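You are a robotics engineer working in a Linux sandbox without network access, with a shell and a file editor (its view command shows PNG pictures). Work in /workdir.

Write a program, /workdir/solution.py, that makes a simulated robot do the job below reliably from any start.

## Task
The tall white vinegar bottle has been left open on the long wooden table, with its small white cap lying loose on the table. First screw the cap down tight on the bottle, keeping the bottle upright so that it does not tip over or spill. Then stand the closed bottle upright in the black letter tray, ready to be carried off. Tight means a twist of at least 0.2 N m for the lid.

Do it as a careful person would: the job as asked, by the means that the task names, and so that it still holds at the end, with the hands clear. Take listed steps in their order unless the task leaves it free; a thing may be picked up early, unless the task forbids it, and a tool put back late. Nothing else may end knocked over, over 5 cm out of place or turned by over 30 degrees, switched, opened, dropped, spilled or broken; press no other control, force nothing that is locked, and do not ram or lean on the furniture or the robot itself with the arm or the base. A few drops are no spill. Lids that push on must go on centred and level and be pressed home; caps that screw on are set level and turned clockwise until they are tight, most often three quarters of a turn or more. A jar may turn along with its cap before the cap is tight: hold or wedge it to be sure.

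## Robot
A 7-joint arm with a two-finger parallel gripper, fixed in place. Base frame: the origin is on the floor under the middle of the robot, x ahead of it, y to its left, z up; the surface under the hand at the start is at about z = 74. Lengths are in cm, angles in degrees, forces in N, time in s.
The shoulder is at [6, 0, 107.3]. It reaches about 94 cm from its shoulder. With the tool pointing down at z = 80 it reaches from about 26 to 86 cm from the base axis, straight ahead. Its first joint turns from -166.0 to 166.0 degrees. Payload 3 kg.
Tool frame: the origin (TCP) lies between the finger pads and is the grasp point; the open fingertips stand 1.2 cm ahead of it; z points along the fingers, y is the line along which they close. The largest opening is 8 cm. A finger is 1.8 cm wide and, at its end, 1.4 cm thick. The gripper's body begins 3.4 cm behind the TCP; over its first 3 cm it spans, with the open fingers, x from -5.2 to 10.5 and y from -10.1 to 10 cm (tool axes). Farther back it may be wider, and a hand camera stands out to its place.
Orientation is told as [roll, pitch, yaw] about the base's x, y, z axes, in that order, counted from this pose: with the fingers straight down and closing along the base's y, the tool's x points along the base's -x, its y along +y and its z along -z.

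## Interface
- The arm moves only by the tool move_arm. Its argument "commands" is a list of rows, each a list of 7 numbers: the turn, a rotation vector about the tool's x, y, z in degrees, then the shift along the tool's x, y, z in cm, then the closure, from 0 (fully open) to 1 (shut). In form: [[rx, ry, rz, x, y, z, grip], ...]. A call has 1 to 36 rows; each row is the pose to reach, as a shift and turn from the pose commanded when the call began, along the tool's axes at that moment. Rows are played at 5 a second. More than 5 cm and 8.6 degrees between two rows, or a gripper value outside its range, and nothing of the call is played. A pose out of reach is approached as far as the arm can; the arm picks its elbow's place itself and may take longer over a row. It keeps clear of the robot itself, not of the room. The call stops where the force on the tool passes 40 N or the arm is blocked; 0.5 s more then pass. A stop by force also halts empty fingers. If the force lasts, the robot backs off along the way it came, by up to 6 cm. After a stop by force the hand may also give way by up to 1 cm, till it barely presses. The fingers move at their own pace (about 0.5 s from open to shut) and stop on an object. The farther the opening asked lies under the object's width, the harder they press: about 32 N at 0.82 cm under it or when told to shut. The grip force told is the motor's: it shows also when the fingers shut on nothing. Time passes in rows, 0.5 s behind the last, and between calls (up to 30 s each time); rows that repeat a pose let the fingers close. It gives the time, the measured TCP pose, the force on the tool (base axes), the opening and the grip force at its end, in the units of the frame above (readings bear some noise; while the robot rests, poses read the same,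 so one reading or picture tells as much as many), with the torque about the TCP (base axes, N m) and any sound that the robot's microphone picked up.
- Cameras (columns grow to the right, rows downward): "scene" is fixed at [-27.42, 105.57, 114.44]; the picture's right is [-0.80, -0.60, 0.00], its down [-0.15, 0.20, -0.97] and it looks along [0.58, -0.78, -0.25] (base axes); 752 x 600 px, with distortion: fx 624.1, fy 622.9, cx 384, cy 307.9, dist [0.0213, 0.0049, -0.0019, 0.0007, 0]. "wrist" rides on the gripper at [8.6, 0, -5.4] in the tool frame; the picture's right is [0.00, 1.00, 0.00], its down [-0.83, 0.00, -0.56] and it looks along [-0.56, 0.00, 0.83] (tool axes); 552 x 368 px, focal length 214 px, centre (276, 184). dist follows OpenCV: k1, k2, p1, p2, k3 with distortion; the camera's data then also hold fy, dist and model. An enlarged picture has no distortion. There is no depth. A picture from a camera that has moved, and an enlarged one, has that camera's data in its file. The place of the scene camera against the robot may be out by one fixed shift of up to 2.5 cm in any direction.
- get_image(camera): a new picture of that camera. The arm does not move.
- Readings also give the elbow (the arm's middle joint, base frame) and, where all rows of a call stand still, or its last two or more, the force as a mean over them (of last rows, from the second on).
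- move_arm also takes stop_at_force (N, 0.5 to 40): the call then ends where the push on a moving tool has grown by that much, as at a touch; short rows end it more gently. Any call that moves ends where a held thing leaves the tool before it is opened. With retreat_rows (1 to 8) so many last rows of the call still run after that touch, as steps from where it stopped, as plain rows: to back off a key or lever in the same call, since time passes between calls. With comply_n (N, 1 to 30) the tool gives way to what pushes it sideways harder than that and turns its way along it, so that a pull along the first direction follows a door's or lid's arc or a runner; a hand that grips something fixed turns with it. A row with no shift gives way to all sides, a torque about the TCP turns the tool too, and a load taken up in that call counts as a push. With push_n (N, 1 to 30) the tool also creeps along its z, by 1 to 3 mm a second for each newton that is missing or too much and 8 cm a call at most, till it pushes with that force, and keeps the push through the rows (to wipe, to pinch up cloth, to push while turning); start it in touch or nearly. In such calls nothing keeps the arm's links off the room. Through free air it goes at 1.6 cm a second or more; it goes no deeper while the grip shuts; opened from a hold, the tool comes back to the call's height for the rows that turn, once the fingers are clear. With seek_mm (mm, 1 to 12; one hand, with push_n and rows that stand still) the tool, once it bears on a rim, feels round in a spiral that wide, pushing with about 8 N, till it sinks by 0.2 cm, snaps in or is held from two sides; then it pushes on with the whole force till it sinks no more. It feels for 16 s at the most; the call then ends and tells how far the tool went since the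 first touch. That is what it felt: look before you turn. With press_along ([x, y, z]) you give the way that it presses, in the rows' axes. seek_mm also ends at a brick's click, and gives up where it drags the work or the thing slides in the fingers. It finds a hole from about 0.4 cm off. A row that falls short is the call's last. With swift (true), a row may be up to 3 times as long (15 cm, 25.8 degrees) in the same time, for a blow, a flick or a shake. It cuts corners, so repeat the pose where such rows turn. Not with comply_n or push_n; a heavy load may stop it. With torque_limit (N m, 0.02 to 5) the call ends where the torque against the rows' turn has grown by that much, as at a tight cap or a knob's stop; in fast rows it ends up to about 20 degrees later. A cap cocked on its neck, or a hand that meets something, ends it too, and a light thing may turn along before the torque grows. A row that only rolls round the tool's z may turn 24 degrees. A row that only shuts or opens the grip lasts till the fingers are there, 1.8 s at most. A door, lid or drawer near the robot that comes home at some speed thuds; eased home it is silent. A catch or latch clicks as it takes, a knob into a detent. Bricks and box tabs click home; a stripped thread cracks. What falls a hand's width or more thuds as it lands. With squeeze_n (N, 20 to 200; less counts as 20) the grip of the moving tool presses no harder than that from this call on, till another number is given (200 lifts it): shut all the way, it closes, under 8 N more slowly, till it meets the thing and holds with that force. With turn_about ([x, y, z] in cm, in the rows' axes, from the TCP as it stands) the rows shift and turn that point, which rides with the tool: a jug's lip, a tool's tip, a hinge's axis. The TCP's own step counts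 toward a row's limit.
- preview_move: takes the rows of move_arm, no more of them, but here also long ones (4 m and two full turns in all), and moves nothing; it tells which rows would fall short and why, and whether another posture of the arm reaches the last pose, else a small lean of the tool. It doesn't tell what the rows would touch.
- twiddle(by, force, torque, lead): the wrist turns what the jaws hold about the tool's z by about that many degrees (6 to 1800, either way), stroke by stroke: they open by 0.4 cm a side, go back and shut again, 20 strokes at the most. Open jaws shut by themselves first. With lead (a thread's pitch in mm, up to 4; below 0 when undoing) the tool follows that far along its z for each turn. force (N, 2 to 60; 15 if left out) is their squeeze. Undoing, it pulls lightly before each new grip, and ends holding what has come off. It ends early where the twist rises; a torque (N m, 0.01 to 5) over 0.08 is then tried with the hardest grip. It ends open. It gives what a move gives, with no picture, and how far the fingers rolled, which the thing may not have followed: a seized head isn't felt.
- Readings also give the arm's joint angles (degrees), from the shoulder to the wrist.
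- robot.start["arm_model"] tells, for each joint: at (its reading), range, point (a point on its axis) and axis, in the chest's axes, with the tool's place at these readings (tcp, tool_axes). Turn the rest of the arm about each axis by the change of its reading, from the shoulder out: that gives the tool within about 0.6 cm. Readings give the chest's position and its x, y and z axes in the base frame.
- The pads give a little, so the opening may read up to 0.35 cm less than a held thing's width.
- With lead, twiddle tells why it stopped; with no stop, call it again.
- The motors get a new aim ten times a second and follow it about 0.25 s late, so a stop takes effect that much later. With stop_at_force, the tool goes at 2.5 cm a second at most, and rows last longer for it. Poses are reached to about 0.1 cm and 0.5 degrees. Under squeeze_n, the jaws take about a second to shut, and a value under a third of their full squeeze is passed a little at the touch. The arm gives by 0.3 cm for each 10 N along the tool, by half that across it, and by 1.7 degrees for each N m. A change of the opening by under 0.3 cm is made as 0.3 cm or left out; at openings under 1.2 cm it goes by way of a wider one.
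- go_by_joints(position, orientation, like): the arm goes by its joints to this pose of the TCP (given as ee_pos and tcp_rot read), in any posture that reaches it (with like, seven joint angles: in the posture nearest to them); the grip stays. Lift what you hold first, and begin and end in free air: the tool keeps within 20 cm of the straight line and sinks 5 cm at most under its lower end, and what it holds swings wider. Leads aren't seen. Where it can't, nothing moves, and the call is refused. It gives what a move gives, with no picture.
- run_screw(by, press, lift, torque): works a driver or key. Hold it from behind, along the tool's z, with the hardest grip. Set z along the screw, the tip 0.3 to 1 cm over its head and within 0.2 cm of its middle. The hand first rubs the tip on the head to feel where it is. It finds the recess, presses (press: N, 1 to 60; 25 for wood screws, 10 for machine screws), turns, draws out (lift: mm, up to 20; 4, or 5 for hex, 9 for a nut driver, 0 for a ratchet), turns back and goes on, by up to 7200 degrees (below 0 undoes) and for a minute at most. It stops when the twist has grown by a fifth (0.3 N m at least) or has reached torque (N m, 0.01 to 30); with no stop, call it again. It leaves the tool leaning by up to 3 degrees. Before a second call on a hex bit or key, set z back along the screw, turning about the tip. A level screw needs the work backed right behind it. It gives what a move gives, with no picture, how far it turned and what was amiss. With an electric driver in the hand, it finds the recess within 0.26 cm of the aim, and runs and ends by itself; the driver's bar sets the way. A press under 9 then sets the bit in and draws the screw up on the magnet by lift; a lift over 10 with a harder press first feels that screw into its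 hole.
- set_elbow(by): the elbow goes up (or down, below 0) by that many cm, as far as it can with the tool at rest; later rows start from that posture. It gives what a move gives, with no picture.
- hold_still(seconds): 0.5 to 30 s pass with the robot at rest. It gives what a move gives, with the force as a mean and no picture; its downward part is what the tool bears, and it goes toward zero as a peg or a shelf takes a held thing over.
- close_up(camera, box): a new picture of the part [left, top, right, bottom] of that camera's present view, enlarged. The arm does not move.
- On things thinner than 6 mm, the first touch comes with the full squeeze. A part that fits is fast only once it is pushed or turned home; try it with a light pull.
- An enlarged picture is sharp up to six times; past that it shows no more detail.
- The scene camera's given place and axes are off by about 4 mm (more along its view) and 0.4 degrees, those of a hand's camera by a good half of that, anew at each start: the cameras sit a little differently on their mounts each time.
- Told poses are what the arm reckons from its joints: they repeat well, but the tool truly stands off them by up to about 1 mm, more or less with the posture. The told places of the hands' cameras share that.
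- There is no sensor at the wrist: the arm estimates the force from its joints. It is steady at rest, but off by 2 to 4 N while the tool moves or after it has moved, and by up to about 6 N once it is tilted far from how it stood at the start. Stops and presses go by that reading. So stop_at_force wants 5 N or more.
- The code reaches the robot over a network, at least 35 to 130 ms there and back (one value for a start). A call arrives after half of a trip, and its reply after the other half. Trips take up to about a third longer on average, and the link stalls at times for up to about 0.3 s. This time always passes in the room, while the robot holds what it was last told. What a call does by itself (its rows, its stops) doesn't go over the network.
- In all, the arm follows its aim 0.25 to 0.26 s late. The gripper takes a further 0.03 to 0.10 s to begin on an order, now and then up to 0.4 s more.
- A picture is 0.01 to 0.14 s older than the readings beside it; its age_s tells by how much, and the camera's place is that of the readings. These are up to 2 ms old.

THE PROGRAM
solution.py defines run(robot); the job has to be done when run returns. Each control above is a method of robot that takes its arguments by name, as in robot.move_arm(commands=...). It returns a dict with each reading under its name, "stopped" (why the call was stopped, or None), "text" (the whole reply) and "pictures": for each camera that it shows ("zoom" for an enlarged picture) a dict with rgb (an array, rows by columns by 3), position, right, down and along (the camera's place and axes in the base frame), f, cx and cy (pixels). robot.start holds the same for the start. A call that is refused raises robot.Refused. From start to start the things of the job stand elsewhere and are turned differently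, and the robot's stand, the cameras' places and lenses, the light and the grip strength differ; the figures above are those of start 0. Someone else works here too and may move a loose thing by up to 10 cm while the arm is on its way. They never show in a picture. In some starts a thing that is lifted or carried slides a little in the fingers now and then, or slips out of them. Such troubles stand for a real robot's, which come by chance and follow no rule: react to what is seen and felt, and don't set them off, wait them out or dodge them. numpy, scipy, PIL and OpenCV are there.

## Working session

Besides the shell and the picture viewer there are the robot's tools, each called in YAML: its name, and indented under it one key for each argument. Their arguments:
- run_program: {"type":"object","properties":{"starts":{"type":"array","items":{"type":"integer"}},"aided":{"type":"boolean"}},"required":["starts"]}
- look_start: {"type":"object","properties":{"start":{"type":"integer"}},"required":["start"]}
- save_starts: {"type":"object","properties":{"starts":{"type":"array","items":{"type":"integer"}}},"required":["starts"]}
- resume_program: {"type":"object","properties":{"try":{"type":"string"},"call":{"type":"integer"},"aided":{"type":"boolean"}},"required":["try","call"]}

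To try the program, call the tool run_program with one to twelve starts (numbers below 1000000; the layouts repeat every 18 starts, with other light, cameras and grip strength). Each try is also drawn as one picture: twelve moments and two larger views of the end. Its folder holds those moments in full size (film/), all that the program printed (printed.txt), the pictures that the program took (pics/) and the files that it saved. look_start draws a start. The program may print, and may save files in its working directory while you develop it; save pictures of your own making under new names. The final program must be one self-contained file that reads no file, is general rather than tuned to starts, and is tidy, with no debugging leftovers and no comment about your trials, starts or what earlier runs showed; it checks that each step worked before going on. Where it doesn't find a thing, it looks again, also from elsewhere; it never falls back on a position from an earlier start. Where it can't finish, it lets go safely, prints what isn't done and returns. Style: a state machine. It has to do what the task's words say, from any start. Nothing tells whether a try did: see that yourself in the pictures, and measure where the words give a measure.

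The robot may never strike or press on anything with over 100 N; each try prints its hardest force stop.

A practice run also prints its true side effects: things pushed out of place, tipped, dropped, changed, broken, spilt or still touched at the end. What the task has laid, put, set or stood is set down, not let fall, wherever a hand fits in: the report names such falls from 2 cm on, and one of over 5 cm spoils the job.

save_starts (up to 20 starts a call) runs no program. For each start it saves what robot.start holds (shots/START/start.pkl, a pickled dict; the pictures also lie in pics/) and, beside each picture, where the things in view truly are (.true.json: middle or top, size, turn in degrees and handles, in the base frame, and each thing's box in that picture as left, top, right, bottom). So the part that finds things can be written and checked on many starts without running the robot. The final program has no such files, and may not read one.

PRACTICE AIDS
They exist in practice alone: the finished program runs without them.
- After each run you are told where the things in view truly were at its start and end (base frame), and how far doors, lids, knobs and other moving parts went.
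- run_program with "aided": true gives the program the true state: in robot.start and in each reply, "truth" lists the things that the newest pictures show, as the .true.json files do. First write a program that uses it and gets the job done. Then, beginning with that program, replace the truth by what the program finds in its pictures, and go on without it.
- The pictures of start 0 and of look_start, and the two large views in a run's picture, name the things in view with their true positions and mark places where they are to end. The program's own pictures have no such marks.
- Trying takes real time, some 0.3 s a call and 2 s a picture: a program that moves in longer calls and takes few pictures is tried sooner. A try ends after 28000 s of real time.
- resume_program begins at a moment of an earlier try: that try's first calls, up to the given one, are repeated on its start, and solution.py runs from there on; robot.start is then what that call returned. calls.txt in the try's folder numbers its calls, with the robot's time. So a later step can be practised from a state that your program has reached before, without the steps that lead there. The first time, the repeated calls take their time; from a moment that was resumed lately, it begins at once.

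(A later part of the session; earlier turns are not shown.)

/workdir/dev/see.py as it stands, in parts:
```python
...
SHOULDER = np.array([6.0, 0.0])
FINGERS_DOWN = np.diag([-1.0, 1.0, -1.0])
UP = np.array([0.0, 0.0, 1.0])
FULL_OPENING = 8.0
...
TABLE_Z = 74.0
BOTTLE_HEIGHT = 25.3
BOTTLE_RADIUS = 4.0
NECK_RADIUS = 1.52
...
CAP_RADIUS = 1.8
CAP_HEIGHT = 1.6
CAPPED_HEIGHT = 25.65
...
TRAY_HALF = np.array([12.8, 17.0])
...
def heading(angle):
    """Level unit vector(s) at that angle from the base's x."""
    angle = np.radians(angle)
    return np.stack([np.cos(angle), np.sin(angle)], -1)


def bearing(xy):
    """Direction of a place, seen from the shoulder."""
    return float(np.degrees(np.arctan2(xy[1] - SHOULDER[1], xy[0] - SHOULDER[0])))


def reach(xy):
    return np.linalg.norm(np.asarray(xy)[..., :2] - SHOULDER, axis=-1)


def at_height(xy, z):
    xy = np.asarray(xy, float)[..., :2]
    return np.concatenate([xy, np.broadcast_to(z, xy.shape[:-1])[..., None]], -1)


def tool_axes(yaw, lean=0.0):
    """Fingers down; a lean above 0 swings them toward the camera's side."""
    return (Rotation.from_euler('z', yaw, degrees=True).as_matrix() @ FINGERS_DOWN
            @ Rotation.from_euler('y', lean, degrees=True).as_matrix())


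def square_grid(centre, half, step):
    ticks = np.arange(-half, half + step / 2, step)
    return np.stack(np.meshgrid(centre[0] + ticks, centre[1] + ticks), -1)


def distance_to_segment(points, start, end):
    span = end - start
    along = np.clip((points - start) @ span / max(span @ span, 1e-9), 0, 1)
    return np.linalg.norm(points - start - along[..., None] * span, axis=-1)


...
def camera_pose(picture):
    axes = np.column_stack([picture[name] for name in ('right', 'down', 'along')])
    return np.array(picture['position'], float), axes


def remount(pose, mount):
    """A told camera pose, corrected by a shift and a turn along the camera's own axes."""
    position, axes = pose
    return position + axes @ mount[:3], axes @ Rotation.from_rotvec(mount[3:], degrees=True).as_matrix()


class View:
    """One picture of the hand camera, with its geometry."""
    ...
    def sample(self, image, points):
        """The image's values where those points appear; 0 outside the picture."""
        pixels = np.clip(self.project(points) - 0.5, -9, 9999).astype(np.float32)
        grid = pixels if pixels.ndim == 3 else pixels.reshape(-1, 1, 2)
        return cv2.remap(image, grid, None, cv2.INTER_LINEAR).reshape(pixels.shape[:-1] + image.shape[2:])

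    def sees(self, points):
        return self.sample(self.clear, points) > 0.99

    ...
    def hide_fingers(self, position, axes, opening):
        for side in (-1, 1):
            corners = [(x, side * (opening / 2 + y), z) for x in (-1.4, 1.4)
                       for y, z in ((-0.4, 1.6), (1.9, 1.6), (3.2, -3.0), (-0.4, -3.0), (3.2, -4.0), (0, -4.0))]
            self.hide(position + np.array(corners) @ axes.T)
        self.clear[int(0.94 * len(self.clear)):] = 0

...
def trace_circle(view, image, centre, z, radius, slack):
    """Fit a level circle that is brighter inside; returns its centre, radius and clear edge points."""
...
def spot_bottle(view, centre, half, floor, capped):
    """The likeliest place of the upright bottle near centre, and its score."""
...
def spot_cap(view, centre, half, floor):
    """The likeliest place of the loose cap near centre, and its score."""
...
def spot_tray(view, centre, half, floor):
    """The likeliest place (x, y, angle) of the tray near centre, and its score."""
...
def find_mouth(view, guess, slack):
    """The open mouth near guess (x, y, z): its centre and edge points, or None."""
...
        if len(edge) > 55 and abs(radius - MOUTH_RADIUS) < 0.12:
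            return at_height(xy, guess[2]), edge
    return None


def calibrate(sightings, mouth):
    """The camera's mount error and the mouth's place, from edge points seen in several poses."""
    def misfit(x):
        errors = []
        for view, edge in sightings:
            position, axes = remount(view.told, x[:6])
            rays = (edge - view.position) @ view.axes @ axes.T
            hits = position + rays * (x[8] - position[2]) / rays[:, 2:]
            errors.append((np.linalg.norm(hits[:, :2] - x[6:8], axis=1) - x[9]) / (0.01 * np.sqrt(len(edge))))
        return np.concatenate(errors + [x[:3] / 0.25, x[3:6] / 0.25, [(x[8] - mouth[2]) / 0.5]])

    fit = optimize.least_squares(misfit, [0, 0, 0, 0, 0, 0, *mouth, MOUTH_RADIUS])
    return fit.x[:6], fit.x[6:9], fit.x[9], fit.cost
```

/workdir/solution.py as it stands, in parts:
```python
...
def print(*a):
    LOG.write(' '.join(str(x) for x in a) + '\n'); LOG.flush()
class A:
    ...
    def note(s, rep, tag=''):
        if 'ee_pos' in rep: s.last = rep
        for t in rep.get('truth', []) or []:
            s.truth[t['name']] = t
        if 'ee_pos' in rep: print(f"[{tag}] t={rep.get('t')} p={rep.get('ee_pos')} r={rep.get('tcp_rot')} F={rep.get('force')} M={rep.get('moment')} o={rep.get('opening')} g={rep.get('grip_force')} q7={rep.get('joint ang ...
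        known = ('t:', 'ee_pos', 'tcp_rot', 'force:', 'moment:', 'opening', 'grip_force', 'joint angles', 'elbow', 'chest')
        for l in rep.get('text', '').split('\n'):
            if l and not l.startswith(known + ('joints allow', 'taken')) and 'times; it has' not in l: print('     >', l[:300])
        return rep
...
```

```bash
cd /workdir/dev && python - <<'EOF'
s=open('see.py').read()
s=s.replace("if len(edge) > 55 and","if len(edge) > 50 and")
s=s.replace("    return fit.x[:6], fit.x[6:9], fit.x[9], fit.cost\n","    return (fit.x[:6], fit.x[6:9]) if fit.cost < 40 else None\n")
s+='''

def is_bare_wood(views, points):
    """For each point: does any of the views show the bare table there?"""
    wood = np.zeros(points.shape[:-1], bool)
    for view in views:
        red, green, blue = np.moveaxis(view.sample(view.rgb, points), -1, 0)
        wood |= (view.sees(points) & (red > 0.65 * view.white_level) & (blue < 0.62 * red)
                 & (green > 0.5 * red) & (green < 0.85 * red))
    return wood
'''
open('see.py','w').write(s)
EOF
cat > act.py <<'EOF'


# ---------------------------------------------------------------- moving

class Hand:
    """The arm, its gripper and its camera."""

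    def __init__(self, robot):
        self.robot = robot
        self.closure = 0.0
        self.mount = np.zeros(6)
        self.note(robot.start)
        picture = robot.start['pictures']['wrist']
        position, axes = camera_pose(picture)
        self.camera_offset = self.axes.T @ (position - self.position)
        self.camera_axes = self.axes.T @ axes
        self.focal = picture['f']
        self.frame = np.array(picture['rgb'].shape[1::-1])

    def note(self, reply):
        self.position = np.array(reply['ee_pos'], float)
        self.axes = Rotation.from_euler('xyz', reply['tcp_rot'], degrees=True).as_matrix() @ FINGERS_DOWN
        self.force = np.array(reply['force'], float)
        self.twist = reply['moment'][2]
        self.opening = reply['opening']
        self.stopped = reply.get('stopped')

    @property
    def yaw(self):
        """The hand's yaw, counted within the range that the wrist can roll through."""
        lowest = bearing(self.position) - 135
        return (np.degrees(np.arctan2(-self.axes[0, 1], self.axes[1, 1])) - lowest) % 360 + lowest

    @property
    def lean(self):
        return np.degrees(np.arctan2(-self.axes[:2, 2] @ heading(self.yaw), -self.axes[2, 2]))

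    def play(self, rows, **options):
        self.note(self.robot.move_arm(commands=[[*map(float, row), self.closure] for row in rows], **options))

    def go(self, position, yaw=None, lean=0.0, pace=4.0, arc=False, **options):
        """Ease to a pose, in a straight line or in an arc round the robot. True if it wasn't stopped."""
        def spread(point):
            return [bearing(point), reach(point), point[2]] if arc else point

        start = np.array([*spread(self.position), self.yaw, self.lean])
        end = np.array([*spread(position), self.yaw if yaw is None else yaw, lean])

        def pose(share):
            a, b, z, turn, tilt = start + share * (end - start)
            return at_height(SHOULDER + b * heading(a) if arc else (a, b), z), tool_axes(turn, tilt)

        fastest = np.linalg.norm(np.diff([pose(share)[0] for share in np.linspace(0, 1, 21)], axis=0), axis=1).max()
        count = 1.5 * max(20 * fastest / pace, np.linalg.norm(end[3:] - start[3:]) / 7.5, 1)
        legs = int(np.ceil(count / 35))
        shares = np.linspace(0, 1, int(np.ceil(count / legs)) + 1)[1:]
        for leg in range(legs):
            rows = []
            for share in [*(shares ** 2 * (3 - 2 * shares)), 1]:
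                point, axes = pose((leg + share) / legs)
                turn = Rotation.from_matrix(self.axes.T @ axes).as_rotvec(degrees=True)
                rows.append([*turn, *(self.axes.T @ (point - self.position))])
            self.play(rows, **options)
            if self.stopped:
                return False
        return True

    def settle(self, position, yaw=None, lean=0.0):
        """Go to a pose close by and correct what is left over."""
        yaw = self.yaw if yaw is None else yaw
        for _ in range(4):
            self.go(position, yaw, lean, pace=1.0)
            if np.linalg.norm((self.position - position) * (1, 1, 0.5)) < 0.05:
                break

    def shift(self, by, pace=0.3, **options):
        """Move the commanded pose by a short step in the base frame."""
        count = int(np.ceil(np.linalg.norm(by) / pace))
        self.play([[0, 0, 0, *(self.axes.T @ by * k / count)] for k in range(1, count + 1)], **options)
        return not self.stopped

    def roll(self, angle, pace, **options):
        """Turn clockwise about the fingers' direction."""
        count = int(np.ceil(abs(angle) / pace))
        self.play([[0, 0, angle * k / count, 0, 0, 0] for k in range(1, count + 1)], **options)
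        return not self.stopped

    def stay(self, rows=3, **options):
        self.play([np.zeros(6)] * rows, **options)

    def open_to(self, width):
        self.closure = 1 - width / FULL_OPENING
        self.stay()

    def grip(self, width):
        """Shut the fingers; True if they hold something of that width."""
        self.open_to(0.0)
        return self.holds(width)

    def holds(self, width):
        return self.closure == 1 and -0.35 < self.opening - width < 0.1

    def look(self):
        view = View(self.robot.get_image(camera='wrist')['pictures']['wrist'], self.mount)
        view.hide_fingers(self.position, self.axes, self.opening)
        return view

    def look_closely(self, point, half):
        """An enlarged view of what lies within half of a point."""
        position, axes = remount((self.position + self.axes @ self.camera_offset, self.axes @ self.camera_axes),
                                 self.mount)
        local = (point - position) @ axes
        size = np.minimum(np.array([1.5, 1.0]) * max(self.focal * half / local[2], 31), self.frame / 2)
        middle = np.clip(self.frame / 2 + self.focal * local[:2] / local[2], size, self.frame - size)
        box = [int(edge) for edge in (*(middle - size), *(middle + size))]
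        return View(self.robot.close_up(camera='wrist', box=box)['pictures']['zoom'], self.mount)


# ---------------------------------------------------------------- the job

class Unfinished(Exception):
    """The job cannot go on; the message says why."""


class Job:
    """The state machine: each state is a method that returns the name of the next one."""

    VISITS = 8

    def __init__(self, robot):
        self.hand = Hand(robot)
        self.table = TABLE_Z
        self.bottle = self.cap = self.tray = None
        self.capped = self.calibrated = False
        self.cap_in_hand = np.zeros(3)
        self.views = []
        self.undone = ['screw the cap down tight', 'stand the bottle in the tray']

    def run(self):
        state, visits = 'survey', {}
        try:
            while state != 'done':
                visits[state] = visits.get(state, 0) + 1
                if visits[state] > self.VISITS:
                    raise Unfinished(f'the step {state} keeps failing')
                state = getattr(self, state)()
        except (Unfinished, self.hand.robot.Refused) as trouble:
            print(f'Stopping: {trouble}.')
            self.let_go()
        print('Not done: ' + '; '.join(self.undone) + '.' if self.undone else 'The job is done.')

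    # ---- helpers

    @property
    def rim(self):
        return self.table + BOTTLE_HEIGHT

    def travel(self, position, yaw, lean=0.0):
        """Go somewhere above the bottle's height, rising first."""
        hand = self.hand
        if hand.position[2] < self.rim + 5:
            hand.go(at_height(hand.position, self.rim + 6))
        if not hand.go(position, yaw, lean, arc=True):
            raise Unfinished(f'the arm was stopped on its way ({hand.stopped})')

    def overlook(self, direction, distance):
        """Look down on the table from high up and note where the things are."""
        self.travel(at_height(SHOULDER + distance * heading(direction), self.table + 50), direction, 20)
        view = self.hand.look()
        self.views.append(view)
        middle = self.hand.position
        found = {'bottle': (spot_bottle(view, middle, 55, self.table, self.capped), 0.78),
                 'tray': (spot_tray(view, middle, 60, self.table), 0.75)}
        if not self.capped:
            found['cap'] = (spot_cap(view, middle, 55, self.table), 0.8)
        seen = set()
        for name, ((place, score), enough) in found.items():
            if score > enough and reach(place) > 22:
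                setattr(self, name, place)
                seen.add(name)
        return seen

    def search(self, *names, near=None):
        """Look from place to place until all these things have been seen."""
        middle = bearing(self.hand.position if near is None else near)
        stands = [] if near is None else [(middle, np.clip(reach(near) - 8, 34, 60))]
        stands += [(middle + turn, distance) for distance in (38, 54) for turn in (0, 25, 50, -25, 75, -50)]
        missing = set(names)
        for direction, distance in stands:
            if -45 < direction < 105:
                missing -= self.overlook(direction, distance)
                if not missing:
                    return
        raise Unfinished('cannot see the ' + ' and the '.join(sorted(missing)))

    def sight_mouth(self, guess, slack):
        view = self.hand.look_closely(guess, slack + 2.2)
        return view, find_mouth(view, guess, slack)

    def hover_over_mouth(self, yaw_from_bearing):
        """Bring the hand over the open bottle and measure where its mouth is. False if it isn't there."""
        hand = self.hand
        self.travel(at_height(self.bottle, self.rim + 12), bearing(self.bottle) + yaw_from_bearing)
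        for height in (12, 6.5):
            if height < 12:
                hand.go(at_height(self.bottle, self.rim + height))
            _, found = self.sight_mouth(at_height(self.bottle, self.rim), 1.5)
            if found is None:
                return False
            self.bottle = found[0][:2]
        return True

    def crowds_cap(self, places):
        """Would a bottle at these places be in the way of the hand or wrist when it fetches the cap?"""
        outward = heading(bearing(self.cap))
        return distance_to_segment(places, self.cap + 5 * outward, self.cap - 14 * outward) < 17

    def outside_tray(self, places):
        """How far places lie outside the tray's walls (below 0: inside)."""
        local = (places - self.tray[:2]) @ heading([self.tray[2] + 90, self.tray[2]]).T
        return (np.abs(local) - TRAY_HALF).max(-1)

    def free_spot(self):
        """The nearest bare spot for the bottle that is clear of the cap, the tray and the table's edge."""
        step = 0.5
        grid = square_grid(self.bottle, 45, step)
        distance = np.linalg.norm(grid - self.bottle, axis=-1)
        bare = is_bare_wood(self.views, at_height(grid, self.table)) | (distance < BOTTLE_RADIUS + 1)
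        room = ndimage.distance_transform_edt(ndimage.median_filter(bare, 5)) * step
        crowded = ndimage.binary_dilation(self.crowds_cap(grid), iterations=3)
        berth = min(7.5, np.linalg.norm(self.bottle - self.cap) - 0.1)
        for needed in (7.5, 6.0):
            fits = (room > needed) & ~crowded & (reach(grid) > 32) & (reach(grid) < 66) & (self.outside_tray(grid) > 7)
            for spot in grid[fits][np.argsort(distance[fits])]:
                if distance_to_segment(self.cap, self.bottle, spot) > berth:
                    return spot
        raise Unfinished('the bottle is in the way of the cap and there is no room for it elsewhere')

    def release(self):
        """Open the fingers and rise off the bottle."""
        hand = self.hand
        hand.open_to(6.5)
        hand.shift(3.0 * UP, stop_at_force=7)

    def put_down(self):
        """Lower what the hand holds until it stands."""
        self.hand.stay(12, push_n=3)

    def let_go(self):
        hand = self.hand
        hand.go(at_height(hand.position, self.rim + 12))

    # ---- states

    def survey(self):
        self.search('bottle', 'cap', 'tray')
        return 'measure'

    def find_bottle(self):
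        self.search('bottle', near=self.bottle)
        if self.capped:
            return 'lift_bottle'
        if self.hand.holds(2 * CAP_RADIUS):
            return 'seat_cap'
        return 'find_cap' if self.calibrated else 'measure'

    def measure(self):
        """Look at the mouth from five sides to learn how the camera sits on the hand."""
        hand = self.hand
        mouth, sightings = at_height(self.bottle, self.rim), []
        for height, turn, lean in ((11, 0, 0), (5.5, 0, 0), (5.5, 75, 0), (6.7, 75, -25), (5.5, 150, 0)):
            self.travel(mouth + height * UP, bearing(mouth) + turn, lean)
            view, found = self.sight_mouth(mouth, 1.5)
            if found is None:
                return 'find_bottle'
            sightings.append((view, found[1]))
        fit = calibrate(sightings, mouth)
        if fit is None:
            return 'find_bottle'
        hand.mount, mouth = fit
        self.bottle, self.table, self.calibrated = mouth[:2], mouth[2] - BOTTLE_HEIGHT, True
        return 'find_cap'

    def find_cap(self):
        self.hand.open_to(6.5)
        self.views.clear()
        self.search('cap', 'bottle', near=self.cap)
        return 'make_room' if self.crowds_cap(self.bottle) else 'pick_cap'

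    def make_room(self):
        """Set the open bottle aside, by its neck, to where the arm can get at the cap."""
        hand = self.hand
        self.overlook(bearing(self.bottle) + 15, np.clip(reach(self.bottle) + 4, 34, 60))
        spot = self.free_spot()
        if not self.hover_over_mouth(0):
            return 'find_bottle'
        hand.go(at_height(self.bottle, self.rim + 2))
        hand.settle(at_height(self.bottle, self.rim - 0.15))
        if hand.grip(2 * NECK_RADIUS):
            yaw = hand.yaw + bearing(spot) - bearing(self.bottle)
            hand.shift(1.3 * UP)
            hand.go(at_height(spot, hand.position[2]), yaw, pace=1.3)
            self.put_down()
            self.bottle = hand.position[:2]
        self.release()
        return 'find_cap'

    def pick_cap(self):
        hand = self.hand
        yaw = bearing(self.cap)
        top = self.table + CAP_HEIGHT
        for height, slack in ((self.rim + 7, 12), (top + 15, 2), (top + 6.5, 1)):
            stand = at_height(self.cap + 6.5 * heading(yaw), height)
            if height > self.rim:
                self.travel(stand, yaw)
            elif not hand.go(stand, yaw):
                return 'find_cap'
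            view = hand.look_closely(at_height(self.cap, top), slack + 2.5)
            place, score = spot_cap(view, self.cap, slack, self.table)
            if score < 0.7 or np.linalg.norm(place - self.cap) > 2:
                return 'find_cap'
            self.cap = place
        self.cap, radius, edge = trace_circle(view, view.pale, self.cap, top, CAP_RADIUS, 0.3)
        self.trace = radius, len(edge)
        hand.go(at_height(self.cap, top + 2.2), yaw)
        hand.settle(at_height(self.cap, top), yaw)
        self.cap_in_hand = hand.axes.T @ (at_height(self.cap, top) - hand.position) * (1, 0, 1)
        if not hand.grip(2 * CAP_RADIUS):
            return 'find_cap'
        hand.go(hand.position + 6 * UP, pace=2)
        self.held_view = hand.look_closely(hand.position, 3)
        return 'seat_cap'

    def seat_cap(self):
        hand = self.hand
        there = self.hover_over_mouth(160)
        if not hand.holds(2 * CAP_RADIUS):
            return 'find_cap'
        if not there:
            return 'find_bottle'
        self.held_view = hand.look_closely(hand.position, 3)
        yaw = hand.yaw
        offset = tool_axes(yaw) @ self.cap_in_hand
        for probe in [np.zeros(2), *(0.12 * heading([0, 180, 90, 270]))]:
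            start = at_height(self.bottle + probe, self.rim + CAP_HEIGHT + 0.4) - offset
            hand.go(start + 0.3 * UP, yaw, pace=2)
            hand.settle(start, yaw)
            hand.shift(-2.0 * UP, pace=0.2, stop_at_force=6)
            if hand.position[2] + offset[2] < self.rim + 0.9:
                return 'run_down'
        raise Unfinished('the cap does not go on the neck')

    def run_down(self):
        hand = self.hand
        hand.stay(3, push_n=8)
        for _ in range(2):
            hand.roll(130, 8, push_n=8)
        hand.stay(6, push_n=1)
        self.capped = True
        self.top = self.table + CAPPED_HEIGHT
        self.bottle = hand.position[:2]
        self.release()
        return 'tighten'

    def tighten(self):
        raise Unfinished('todo')


def run(robot):
    Job(robot).run()
EOF
cat > harness.py <<'EOF'


import pickle, traceback, builtins
np.set_printoptions(precision=2, suppress=True, linewidth=200)
LOG = open('log.txt', 'w')
def log(*a):
    LOG.write(' '.join(str(x) for x in a) + '\n'); LOG.flush()
class Spy:
    def __init__(s, robot):
        s.r = robot; s.start = robot.start; s.Refused = robot.Refused; s.truth = {}; s.n = 0; s.shots = []; s.last = robot.start; s.state = ''
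        s.eat(robot.start)
    def eat(s, rep):
        s.fresh = set()
        for t in rep.get('truth') or []:
            if t['name'] in ('white vinegar bottle', 'lid', 'outgoing tray'):
                s.truth[t['name']] = t; s.fresh.add(t['name'])
    def brief(s):
        out = ''
        for k, n in (('white vinegar bottle', 'B'), ('lid', 'L'), ('outgoing tray', 'T')):
            if k in s.fresh: t = s.truth[k]; out += f" {n}{t['centre']} y{t['yaw']:.0f} t{t['tilt']}"
        if {'lid', 'white vinegar bottle'} <= s.fresh: out += f" rel {s.rel():.0f}"
        return out
    def rel(s): return (s.truth['lid']['yaw'] - s.truth['white vinegar bottle']['yaw'] + 180) % 360 - 180
    def __getattr__(s, name):
        f = getattr(s.r, name)
        def call(**kw):
            s.n += 1
            rep = f(**kw); s.eat(rep)
            if 'ee_pos' in rep:
                s.last = rep
                opts = {k: v for k, v in kw.items() if k != 'commands'}
                extra = [l for l in rep['text'].split('\n') if 'sound' in l or 'heard' in l or 'thud' in l or 'click' in l]
                log(f"  {s.n} t={rep['t']} n={len(kw.get('commands', []))} {opts or ''} p={rep['ee_pos']} r={rep['tcp_rot']} F={rep['force']} Mz={rep['moment'][2]} o={rep['opening']} g={rep['grip_force']} q7={rep['joint angles'][6]}", (rep['stopped'] or '')[:110], *extra)
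            else:
                log(f"  {s.n} {name}", s.brief())
                s.shots.append(dict(n=s.n, state=s.state, name=name, pic=list(rep['pictures'].values())[0], last={k: s.last[k] for k in ('ee_pos', 'tcp_rot', 'opening')}, truth=rep.get('truth')))
            return rep
        return call
STATES = [n for n in vars(Job) if n in 'survey find_bottle measure find_cap make_room pick_cap seat_cap run_down tighten lift_bottle carry set_down verify return_cap right_cap cross_wall check_twist feel_twist'.split()]
def spy_job(robot, cls=Job):
    spy = Spy(robot); job = cls(spy); job.spy = spy; job.path = []
    for n in STATES:
        def wrap(n=n, f=getattr(job, n)):
            spy.state = n; log('STATE', n); job.path.append(n)
            r = f()
            log('  END', n, '->', r, 'bottle', job.bottle, 'cap', job.cap, 'tray', job.tray, 'table', round(job.table, 2), getattr(job, 'trace', ''))
            return r
        setattr(job, n, wrap)
    return job
def drive(job):
    try:
        job.run()
    except Exception:
        log(traceback.format_exc()); print('CRASH', traceback.format_exc()[-300:])
    print(' '.join(job.path))
    pickle.dump(job.spy.shots, open('shots.pkl', 'wb'))
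def run(robot):
    drive(spy_job(robot))
EOF
cat > x1.py <<'EOF'
class X(Job):
    def peek(self, tag):
        self.hand.look(); h = self.hand; s = self.spy
        turned = (self.rel0 - s.rel()) % 360 if hasattr(self, 'rel0') else None
        log('RES', tag, 'turned', turned, h.position, 'F', h.force, 'Mz', h.twist, s.brief(), h.stopped or '')
    def run_down(self):
        self.peek('seated'); self.rel0 = self.spy.rel()
        r = Job.run_down(self); self.peek('run'); return r
    def tighten(self):
        hand = self.hand
        for P, mode in ((15, 'grip'), (20, 'grip'), (25, 'top'), (30, 'top'), (35, 'top')):
            yaw = bearing(self.bottle) + 120
            hand.go(at_height(self.bottle, self.top + 2.5), yaw)
            self.peek('hover'); b = np.array(self.spy.truth['lid']['centre'][:2]); self.bottle = b
            if mode == 'grip':
                hand.open_to(6); hand.settle(at_height(b, self.top + 0.3)); hand.grip(3.6)
            else:
                hand.open_to(2.6); hand.settle(at_height(b, self.top + 1.3))
            d = at_height(-0.35 * P / 30 * heading(bearing(b)), -P / 27 - (0.1 if mode == 'top' else 0))
            hand.shift(d, pace=0.2)
            kw = dict(push_n=P) if P <= 30 else {}
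            self.peek(f'{mode} {P} pressed')
            for i in range(3):
                ok = hand.roll(35, 5, **kw); self.peek(f'{mode} {P}')
                if not ok: break
            hand.shift(-d * max(hand.force[2], 1) / P, pace=0.3)
            if mode == 'grip': hand.open_to(6)
            hand.shift(2 * UP)
        raise Unfinished('end')
def run(robot):
    drive(spy_job(robot, X))
EOF
cat see.py act.py harness.py x1.py > ../solution.py && python -c "import sys; sys.path.insert(0,'..'); import solution"; rm -f log.txt
```

```text
(no output)
```

run_program:
  starts: [2,3]
  aided: true

```text
start 2: the program ran to its end; ended at 152 s after 97 calls; force stops 0; side effects: vinegar/cap is still touched; picture: runs/013_start2/film.png
truly, at the start (base frame, cm): white vinegar bottle middle [36.8, 23.3, 86.6], turned -97.0 degrees; outgoing tray middle [25.0, 81.6, 77.0], turned -43.0 degrees
truly, at the end (base frame, cm): white vinegar bottle middle [27.9, 37.3, 86.6], turned -71.0 degrees; outgoing tray middle [25.0, 81.6, 77.0], turned -43.0 degrees; lid middle [27.8, 37.2, 110.2], turned 141.0 degrees
Stopping: the cap does not go on the neck.
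Not done: screw the cap down tight; stand the bottle in the tray.
survey measure find_cap make_room find_cap make_room find_cap pick_cap seat_cap

start 3: the program ran to its end; ended at 196 s after 130 calls; force stops 0; side effects: none; picture: runs/013_start3/film.png
truly, at the start (base frame, cm): white vinegar bottle middle [27.6, 30.5, 86.6], turned -51.0 degrees; outgoing tray middle [33.8, 77.3, 77.0], turned -51.0 degrees
truly, at the end (base frame, cm): white vinegar bottle middle [28.3, 30.9, 86.6], turned -155.0 degrees; outgoing tray middle [33.8, 77.3, 77.0], turned -51.0 degrees; lid middle [28.3, 30.9, 98.8], turned 133.0 degrees
Stopping: end.
Not done: screw the cap down tight; stand the bottle in the tray.
survey measure find_cap pick_cap seat_cap run_down tighten
```

```bash
cd /workdir/dev; cat see.py
```

```text
"""Screw the loose cap onto the vinegar bottle, then stand the bottle in the letter tray.

A state machine (class Job) does the work; things are found with the hand camera alone.
Lengths are in cm, angles in degrees, forces in N and twists in N m.
"""
import cv2
import numpy as np
from scipy import ndimage, optimize
from scipy.spatial.transform import Rotation

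# The robot.
SHOULDER = np.array([6.0, 0.0])
FINGERS_DOWN = np.diag([-1.0, 1.0, -1.0])
UP = np.array([0.0, 0.0, 1.0])
FULL_OPENING = 8.0
FINGERTIP = 1.2

# The things. Profiles list (height, radius).
TABLE_Z = 74.0
BOTTLE_HEIGHT = 25.3
BOTTLE_RADIUS = 4.0
NECK_RADIUS = 1.52
MOUTH_RADIUS = 1.37
CAP_RADIUS = 1.8
CAP_HEIGHT = 1.6
CAPPED_HEIGHT = 25.65
BODY_PROFILE = [(0.0, 3.6), (0.6, 4.0), (17.3, 4.0), (18.5, 3.75), (23.0, 1.55)]
OPEN_PROFILE = BODY_PROFILE + [(BOTTLE_HEIGHT, NECK_RADIUS)]
CAPPED_PROFILE = BODY_PROFILE + [(24.0, NECK_RADIUS), (24.1, CAP_RADIUS), (CAPPED_HEIGHT, CAP_RADIUS)]
TRAY_HALF = np.array([12.8, 17.0])
TRAY_WALL = 6.0
TRAY_LIP = 2.4
TRAY_BEVEL = 7.0


# ---------------------------------------------------------------- geometry

def heading(angle):
    """Level unit vector(s) at that angle from the base's x."""
    angle = np.radians(angle)
    return np.stack([np.cos(angle), np.sin(angle)], -1)


def bearing(xy):
    """Direction of a place, seen from the shoulder."""
    return float(np.degrees(np.arctan2(xy[1] - SHOULDER[1], xy[0] - SHOULDER[0])))


def reach(xy):
    return np.linalg.norm(np.asarray(xy)[..., :2] - SHOULDER, axis=-1)


def at_height(xy, z):
    xy = np.asarray(xy, float)[..., :2]
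    return np.concatenate([xy, np.broadcast_to(z, xy.shape[:-1])[..., None]], -1)


def tool_axes(yaw, lean=0.0):
    """Fingers down; a lean above 0 swings them toward the camera's side."""
    return (Rotation.from_euler('z', yaw, degrees=True).as_matrix() @ FINGERS_DOWN
            @ Rotation.from_euler('y', lean, degrees=True).as_matrix())


def square_grid(centre, half, step):
    ticks = np.arange(-half, half + step / 2, step)
    return np.stack(np.meshgrid(centre[0] + ticks, centre[1] + ticks), -1)


def distance_to_segment(points, start, end):
    span = end - start
    along = np.clip((points - start) @ span / max(span @ span, 1e-9), 0, 1)
    return np.linalg.norm(points - start - along[..., None] * span, axis=-1)


def peaks(score, floor, spacing, count):
    """Indices of the highest local maxima."""
    found = np.argwhere((score == ndimage.maximum_filter(score, spacing)) & (score > floor))
    return sorted(map(tuple, found), key=lambda index: -score[index])[:count]


# ---------------------------------------------------------------- seeing

def camera_pose(picture):
    axes = np.column_stack([picture[name] for name in ('right', 'down', 'along')])
    return np.array(picture['position'], float), axes


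def remount(pose, mount):
    """A told camera pose, corrected by a shift and a turn along the camera's own axes."""
    position, axes = pose
    return position + axes @ mount[:3], axes @ Rotation.from_rotvec(mount[3:], degrees=True).as_matrix()


class View:
    """One picture of the hand camera, with its geometry."""

    def __init__(self, picture, mount):
        self.rgb = np.asarray(picture['rgb'], np.float32)
        self.focal = picture['f']
        self.middle = np.array([picture['cx'], picture['cy']])
        self.told = camera_pose(picture)
        self.position, self.axes = remount(self.told, mount)
        high, low = self.rgb.max(2), self.rgb.min(2)
        self.white_level = np.percentile(high, 85)
        self.bright = high / self.white_level
        self.pale = (1.5 * low - 0.5 * high) / self.white_level
        self.clear = np.ones(high.shape, np.float32)

    def project(self, points):
        local = (points - self.position) @ self.axes
        return self.middle + self.focal * local[..., :2] / np.maximum(local[..., 2:], 0.1)

    def sample(self, image, points):
        """The image's values where those points appear; 0 outside the picture."""
        pixels = np.clip(self.project(points) - 0.5, -9, 9999).astype(np.float32)
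        grid = pixels if pixels.ndim == 3 else pixels.reshape(-1, 1, 2)
        return cv2.remap(image, grid, None, cv2.INTER_LINEAR).reshape(pixels.shape[:-1] + image.shape[2:])

    def sees(self, points):
        return self.sample(self.clear, points) > 0.99

    def hide(self, points):
        """Leave out the part of the picture that a convex thing covers."""
        pixels = np.clip(self.project(np.reshape(points, (-1, 3))), -2000, 2000).astype(np.int32)
        cv2.fillConvexPoly(self.clear, cv2.convexHull(pixels), 0.0)

    def hide_fingers(self, position, axes, opening):
        for side in (-1, 1):
            corners = [(x, side * (opening / 2 + y), z) for x in (-1.4, 1.4)
                       for y, z in ((-0.4, 1.6), (1.9, 1.6), (3.2, -3.0), (-0.4, -3.0), (3.2, -4.0), (0, -4.0))]
            self.hide(position + np.array(corners) @ axes.T)
        self.clear[int(0.94 * len(self.clear)):] = 0

    def hide_bottle(self, foot):
        heights, radii = np.array(CAPPED_PROFILE).T
        rings = foot[:2] + (radii[:, None, None] + 1.0) * heading(np.arange(0, 360, 20))
        self.hide(at_height(rings, foot[2] + heights[:, None]))


def find_circles(view, image, centre, half, z, radius, cells, count):
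    """Places and scores (up to 1) of level circles at height z that are brighter inside."""
    step = radius / cells
    grid = at_height(square_grid(centre, half + 1.5 * radius, step), z)
    plan = cv2.GaussianBlur(view.sample(image, grid), (0, 0), 0.8)
    seen = cv2.erode(view.sees(grid).astype(np.float32), np.ones((5, 5)))
    slope_y, slope_x = np.gradient(plan)
    weight = seen / (np.hypot(slope_x, slope_y) + 0.012)
    offsets = square_grid((0, 0), cells + 2, 1)
    span = np.linalg.norm(offsets, axis=-1)
    ring = np.exp(-0.5 * ((span - cells) / 0.6) ** 2)
    inward = -offsets * (ring / ring.sum() / np.maximum(span, 1))[..., None]
    score = cv2.filter2D(slope_x * weight, -1, inward[..., 0]) + cv2.filter2D(slope_y * weight, -1, inward[..., 1])
    score[np.linalg.norm(grid[..., :2] - centre[:2], axis=-1) > half] = 0
    return [(grid[index][:2], float(score[index])) for index in peaks(score, 0.2, 7, count)]


def trace_circle(view, image, centre, z, radius, slack):
    """Fit a level circle that is brighter inside; returns its centre, radius and clear edge points."""
    rays = heading(np.arange(0, 360, 4))
    for width in (slack, 0.7 * slack):
        spans = radius + np.linspace(-width, width, 41)
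        points = at_height(centre + spans[None, :, None] * rays[:, None], z)
        fall = -ndimage.gaussian_filter1d(view.sample(image, points), 3, axis=1, order=1, mode='nearest')
        mass = np.maximum(fall, 1e-9) ** 2 * (np.abs(np.arange(41) - fall.argmax(1)[:, None]) <= 5)
        edge = centre + (mass @ spans / mass.sum(1))[:, None] * rays
        fit = optimize.least_squares(lambda c: np.linalg.norm(edge - c[:2], axis=1) - c[2],
                                     [*centre, radius], loss='cauchy', f_scale=0.015)
        centre, radius = fit.x[:2], fit.x[2]
    return centre, radius, at_height(edge[(np.abs(fit.fun) < 0.03) & (fall.max(1) > 0.003)], z)


def fit_bottle(view, whiteness, xy, floor, profile, half):
    """Match the outline of an upright bottle within half of xy; returns its place and a score up to 1."""
    levels = np.linspace(0, profile[-1][0], 40)
    radii = np.interp(levels, *np.array(profile).T)
    scale = (view.position[2] - floor) / (view.position[2] - floor - levels)
    centres = view.position[:2] + (xy - view.position[:2]) * scale[:, None]
    normals = np.tile(heading(np.arange(0, 360, 6)), (len(levels), 1))
    level = np.repeat(np.arange(len(levels)), 60)
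    shadow = centres[level] + (radii * scale)[level, None] * normals
    outline = (np.linalg.norm(shadow[:, None] - centres, axis=-1) - radii * scale).min(1) > -0.03
    normals, level = normals[outline], level[outline]
    places = square_grid(xy, half, half / 6).reshape(-1, 1, 2)
    inner, outer = (at_height(places + (radii[level, None] + gap) * normals, floor + levels[level])
                    for gap in (-0.3, 0.3))
    seen = view.sees(inner) & view.sees(outer)
    contrast = np.linalg.norm(view.sample(view.rgb, inner) - view.sample(view.rgb, outer), axis=-1) / view.white_level
    white = np.maximum(view.sample(whiteness, inner), levels[level] > BODY_PROFILE[-1][0])
    score = (np.tanh(contrast / 0.15) * white * seen).sum(1) / np.maximum(seen.sum(1), 0.8 * len(level))
    return places[score.argmax(), 0], float(score.max())


def spot_bottle(view, centre, half, floor, capped):
    """The likeliest place of the upright bottle near centre, and its score."""
    whiteness = np.clip((view.pale - 0.15) / 0.2, 0, 1)
    step = 0.5
    grid = square_grid(centre, half + 6, step)
    span = np.linalg.norm(square_grid((0, 0), 6, step), axis=-1)
    filled, framed = [], []
    for level, radius in ((2, 4.0), (7, 4.0), (12, 4.0), (17, 4.0), (20, 3.0)):
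        points = at_height(grid, floor + level)
        plan = np.where(view.sees(points), view.sample(whiteness, points), 0.5)
        for means, region in ((filled, span < radius - 0.5), (framed, np.abs(span - radius - 1) < 0.6)):
            means.append(cv2.filter2D(plan, -1, region / region.sum()))
    score = np.mean(filled, 0) * np.min(filled, 0) * (1 - 0.8 * np.mean(framed, 0))
    score[np.linalg.norm(grid - centre[:2], axis=-1) > half] = 0
    profile = CAPPED_PROFILE if capped else OPEN_PROFILE
    fits = [fit_bottle(view, whiteness, grid[index], floor, profile, 2.4) for index in peaks(score, 0.1, 7, 15)]
    if not fits:
        return None, 0.0
    return fit_bottle(view, whiteness, max(fits, key=lambda found: found[1])[0], floor, profile, 0.6)


def spot_cap(view, centre, half, floor):
    """The likeliest place of the loose cap near centre, and its score."""
    top = floor + CAP_HEIGHT
    disc = square_grid((0, 0), 0.9, 0.3).reshape(-1, 2)
    best = (None, 0.0)
    for xy, score in find_circles(view, view.pale, centre, half, top, CAP_RADIUS, 7, 12):
        face = view.sample(view.pale, at_height(xy + disc, top))
        around = view.sample(view.pale, at_height(xy + 3.2 * heading(np.arange(0, 360, 15)), floor))
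        score *= np.clip(face.min() / 0.4, 0, 1) * np.clip(0.7 + face.min() - np.median(around), 0, 1)
        if score > best[1]:
            best = (xy, float(score))
    return best


def tray_corners(xy, angle, floor):
    """The tray's corners in space; angle is the way from its open front to its back."""
    across, along = TRAY_HALF
    side = [(-along, 0), (-along, TRAY_LIP), (TRAY_BEVEL - along, TRAY_WALL), (along, TRAY_WALL), (along, 0)]
    return np.array([[*(xy + s * across * heading(angle + 90) + d * heading(angle)), floor + h]
                     for s in (-1, 1) for d, h in side])


def tray_likeness(view, shade, xy, angle, floor, gap):
    """How well the outline of a black tray in that place matches the picture, from 0 to 1."""
    corners = tray_corners(xy, angle, floor) - view.position
    shadow = view.position[:2] + corners[:, :2] * (floor - view.position[2]) / corners[:, 2:]
    hull = cv2.convexHull(shadow.astype(np.float32))[:, 0].astype(float)
    sides = np.roll(hull, -1, 0) - hull
    lengths = np.linalg.norm(sides, axis=1)
    marks = np.linspace(0, lengths.sum(), 120, endpoint=False)
    side = np.searchsorted(lengths.cumsum(), marks, side='right')
    tangents = sides[side] / lengths[side, None]
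    points = hull[side] + (marks - (lengths.cumsum() - lengths)[side])[:, None] * tangents
    outward = gap * tangents[:, ::-1] * (1, -1)
    inner, outer = at_height(points - outward, floor), at_height(points + outward, floor)
    seen = view.sees(inner) & view.sees(outer)
    inside, outside = view.sample(shade, inner) + 0.02, view.sample(shade, outer) + 0.02
    step = np.tanh(np.maximum(outside / inside - 1, 0) / 0.6) * np.clip((0.65 - inside) / 0.2, 0, 1)
    return float((step * seen).sum() / max(seen.sum(), 0.75 * len(seen)))


def spot_tray(view, centre, half, floor):
    """The likeliest place (x, y, angle) of the tray near centre, and its score."""
    grid = at_height(square_grid(centre, half + 25, 1.0), floor + TRAY_WALL / 2)
    seen = view.sees(grid).astype(np.float32)
    black = view.sample(np.clip((0.48 - view.bright) / 0.15, 0, 1), grid) * seen
    offsets = square_grid((0, 0), 25, 1)
    allowed = (np.linalg.norm(grid[..., :2] - centre[:2], axis=-1) <= half) & (reach(grid) > 40)

    def mean_over(region):
        kernel = (region / region.sum()).astype(np.float32)
        cover = cv2.filter2D(seen, -1, kernel, borderType=cv2.BORDER_CONSTANT)
        return cv2.filter2D(black, -1, kernel, borderType=cv2.BORDER_CONSTANT) / np.maximum(cover, 0.01), cover

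    def rough_fit(angle):
        margin = (np.abs(offsets @ heading([angle + 90, angle]).T) - TRAY_HALF).max(-1)
        inside, cover = mean_over(margin < 0)
        outside, _ = mean_over((margin > 1) & (margin < 4))
        score = (inside ** 2 - outside) * allowed * (cover > 0.5)
        index = np.unravel_index(score.argmax(), score.shape)
        return np.array([*grid[index][:2], angle]), score[index]

    def fine_fit(pose):
        for gap in (2.0, 0.7):
            shade = cv2.GaussianBlur(view.bright, (0, 0), 1.2 * gap)
            simplex = pose + np.vstack([np.zeros(3), np.diag([gap, gap, 2 * gap])])
            fit = optimize.minimize(lambda p: -tray_likeness(view, shade, p[:2], p[2], floor, gap), pose,
                                    method='Nelder-Mead', options=dict(initial_simplex=simplex, xatol=0.1, fatol=0.01))
            pose = fit.x
        return pose, -fit.fun

    first, fill = max(map(rough_fit, range(0, 180, 6)), key=lambda found: found[1])
    if fill < 0.25:
        return None, 0.0
    guesses = [pose + (0, 0, turn) for pose in (first, rough_fit(first[2] + 90)[0]) for turn in (0, -180)]
    return max(map(fine_fit, guesses), key=lambda found: found[1])


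def find_mouth(view, guess, slack):
    """The open mouth near guess (x, y, z): its centre and edge points, or None."""
    for xy, _ in find_circles(view, -view.bright, guess, slack, guess[2], MOUTH_RADIUS, 30, 3):
        xy, radius, edge = trace_circle(view, -view.bright, xy, guess[2], MOUTH_RADIUS, 0.14)
        if len(edge) > 50 and abs(radius - MOUTH_RADIUS) < 0.12:
            return at_height(xy, guess[2]), edge
    return None


def calibrate(sightings, mouth):
    """The camera's mount error and the mouth's place, from edge points seen in several poses."""
    def misfit(x):
        errors = []
        for view, edge in sightings:
            position, axes = remount(view.told, x[:6])
            rays = (edge - view.position) @ view.axes @ axes.T
            hits = position + rays * (x[8] - position[2]) / rays[:, 2:]
            errors.append((np.linalg.norm(hits[:, :2] - x[6:8], axis=1) - x[9]) / (0.01 * np.sqrt(len(edge))))
        return np.concatenate(errors + [x[:3] / 0.25, x[3:6] / 0.25, [(x[8] - mouth[2]) / 0.5]])

    fit = optimize.least_squares(misfit, [0, 0, 0, 0, 0, 0, *mouth, MOUTH_RADIUS])
    return (fit.x[:6], fit.x[6:9]) if fit.cost < 40 else None


def is_bare_wood(views, points):
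    """For each point: does any of the views show the bare table there?"""
    wood = np.zeros(points.shape[:-1], bool)
    for view in views:
        red, green, blue = np.moveaxis(view.sample(view.rgb, points), -1, 0)
        wood |= (view.sees(points) & (red > 0.65 * view.white_level) & (blue < 0.62 * red)
                 & (green > 0.5 * red) & (green < 0.85 * red))
    return wood
```

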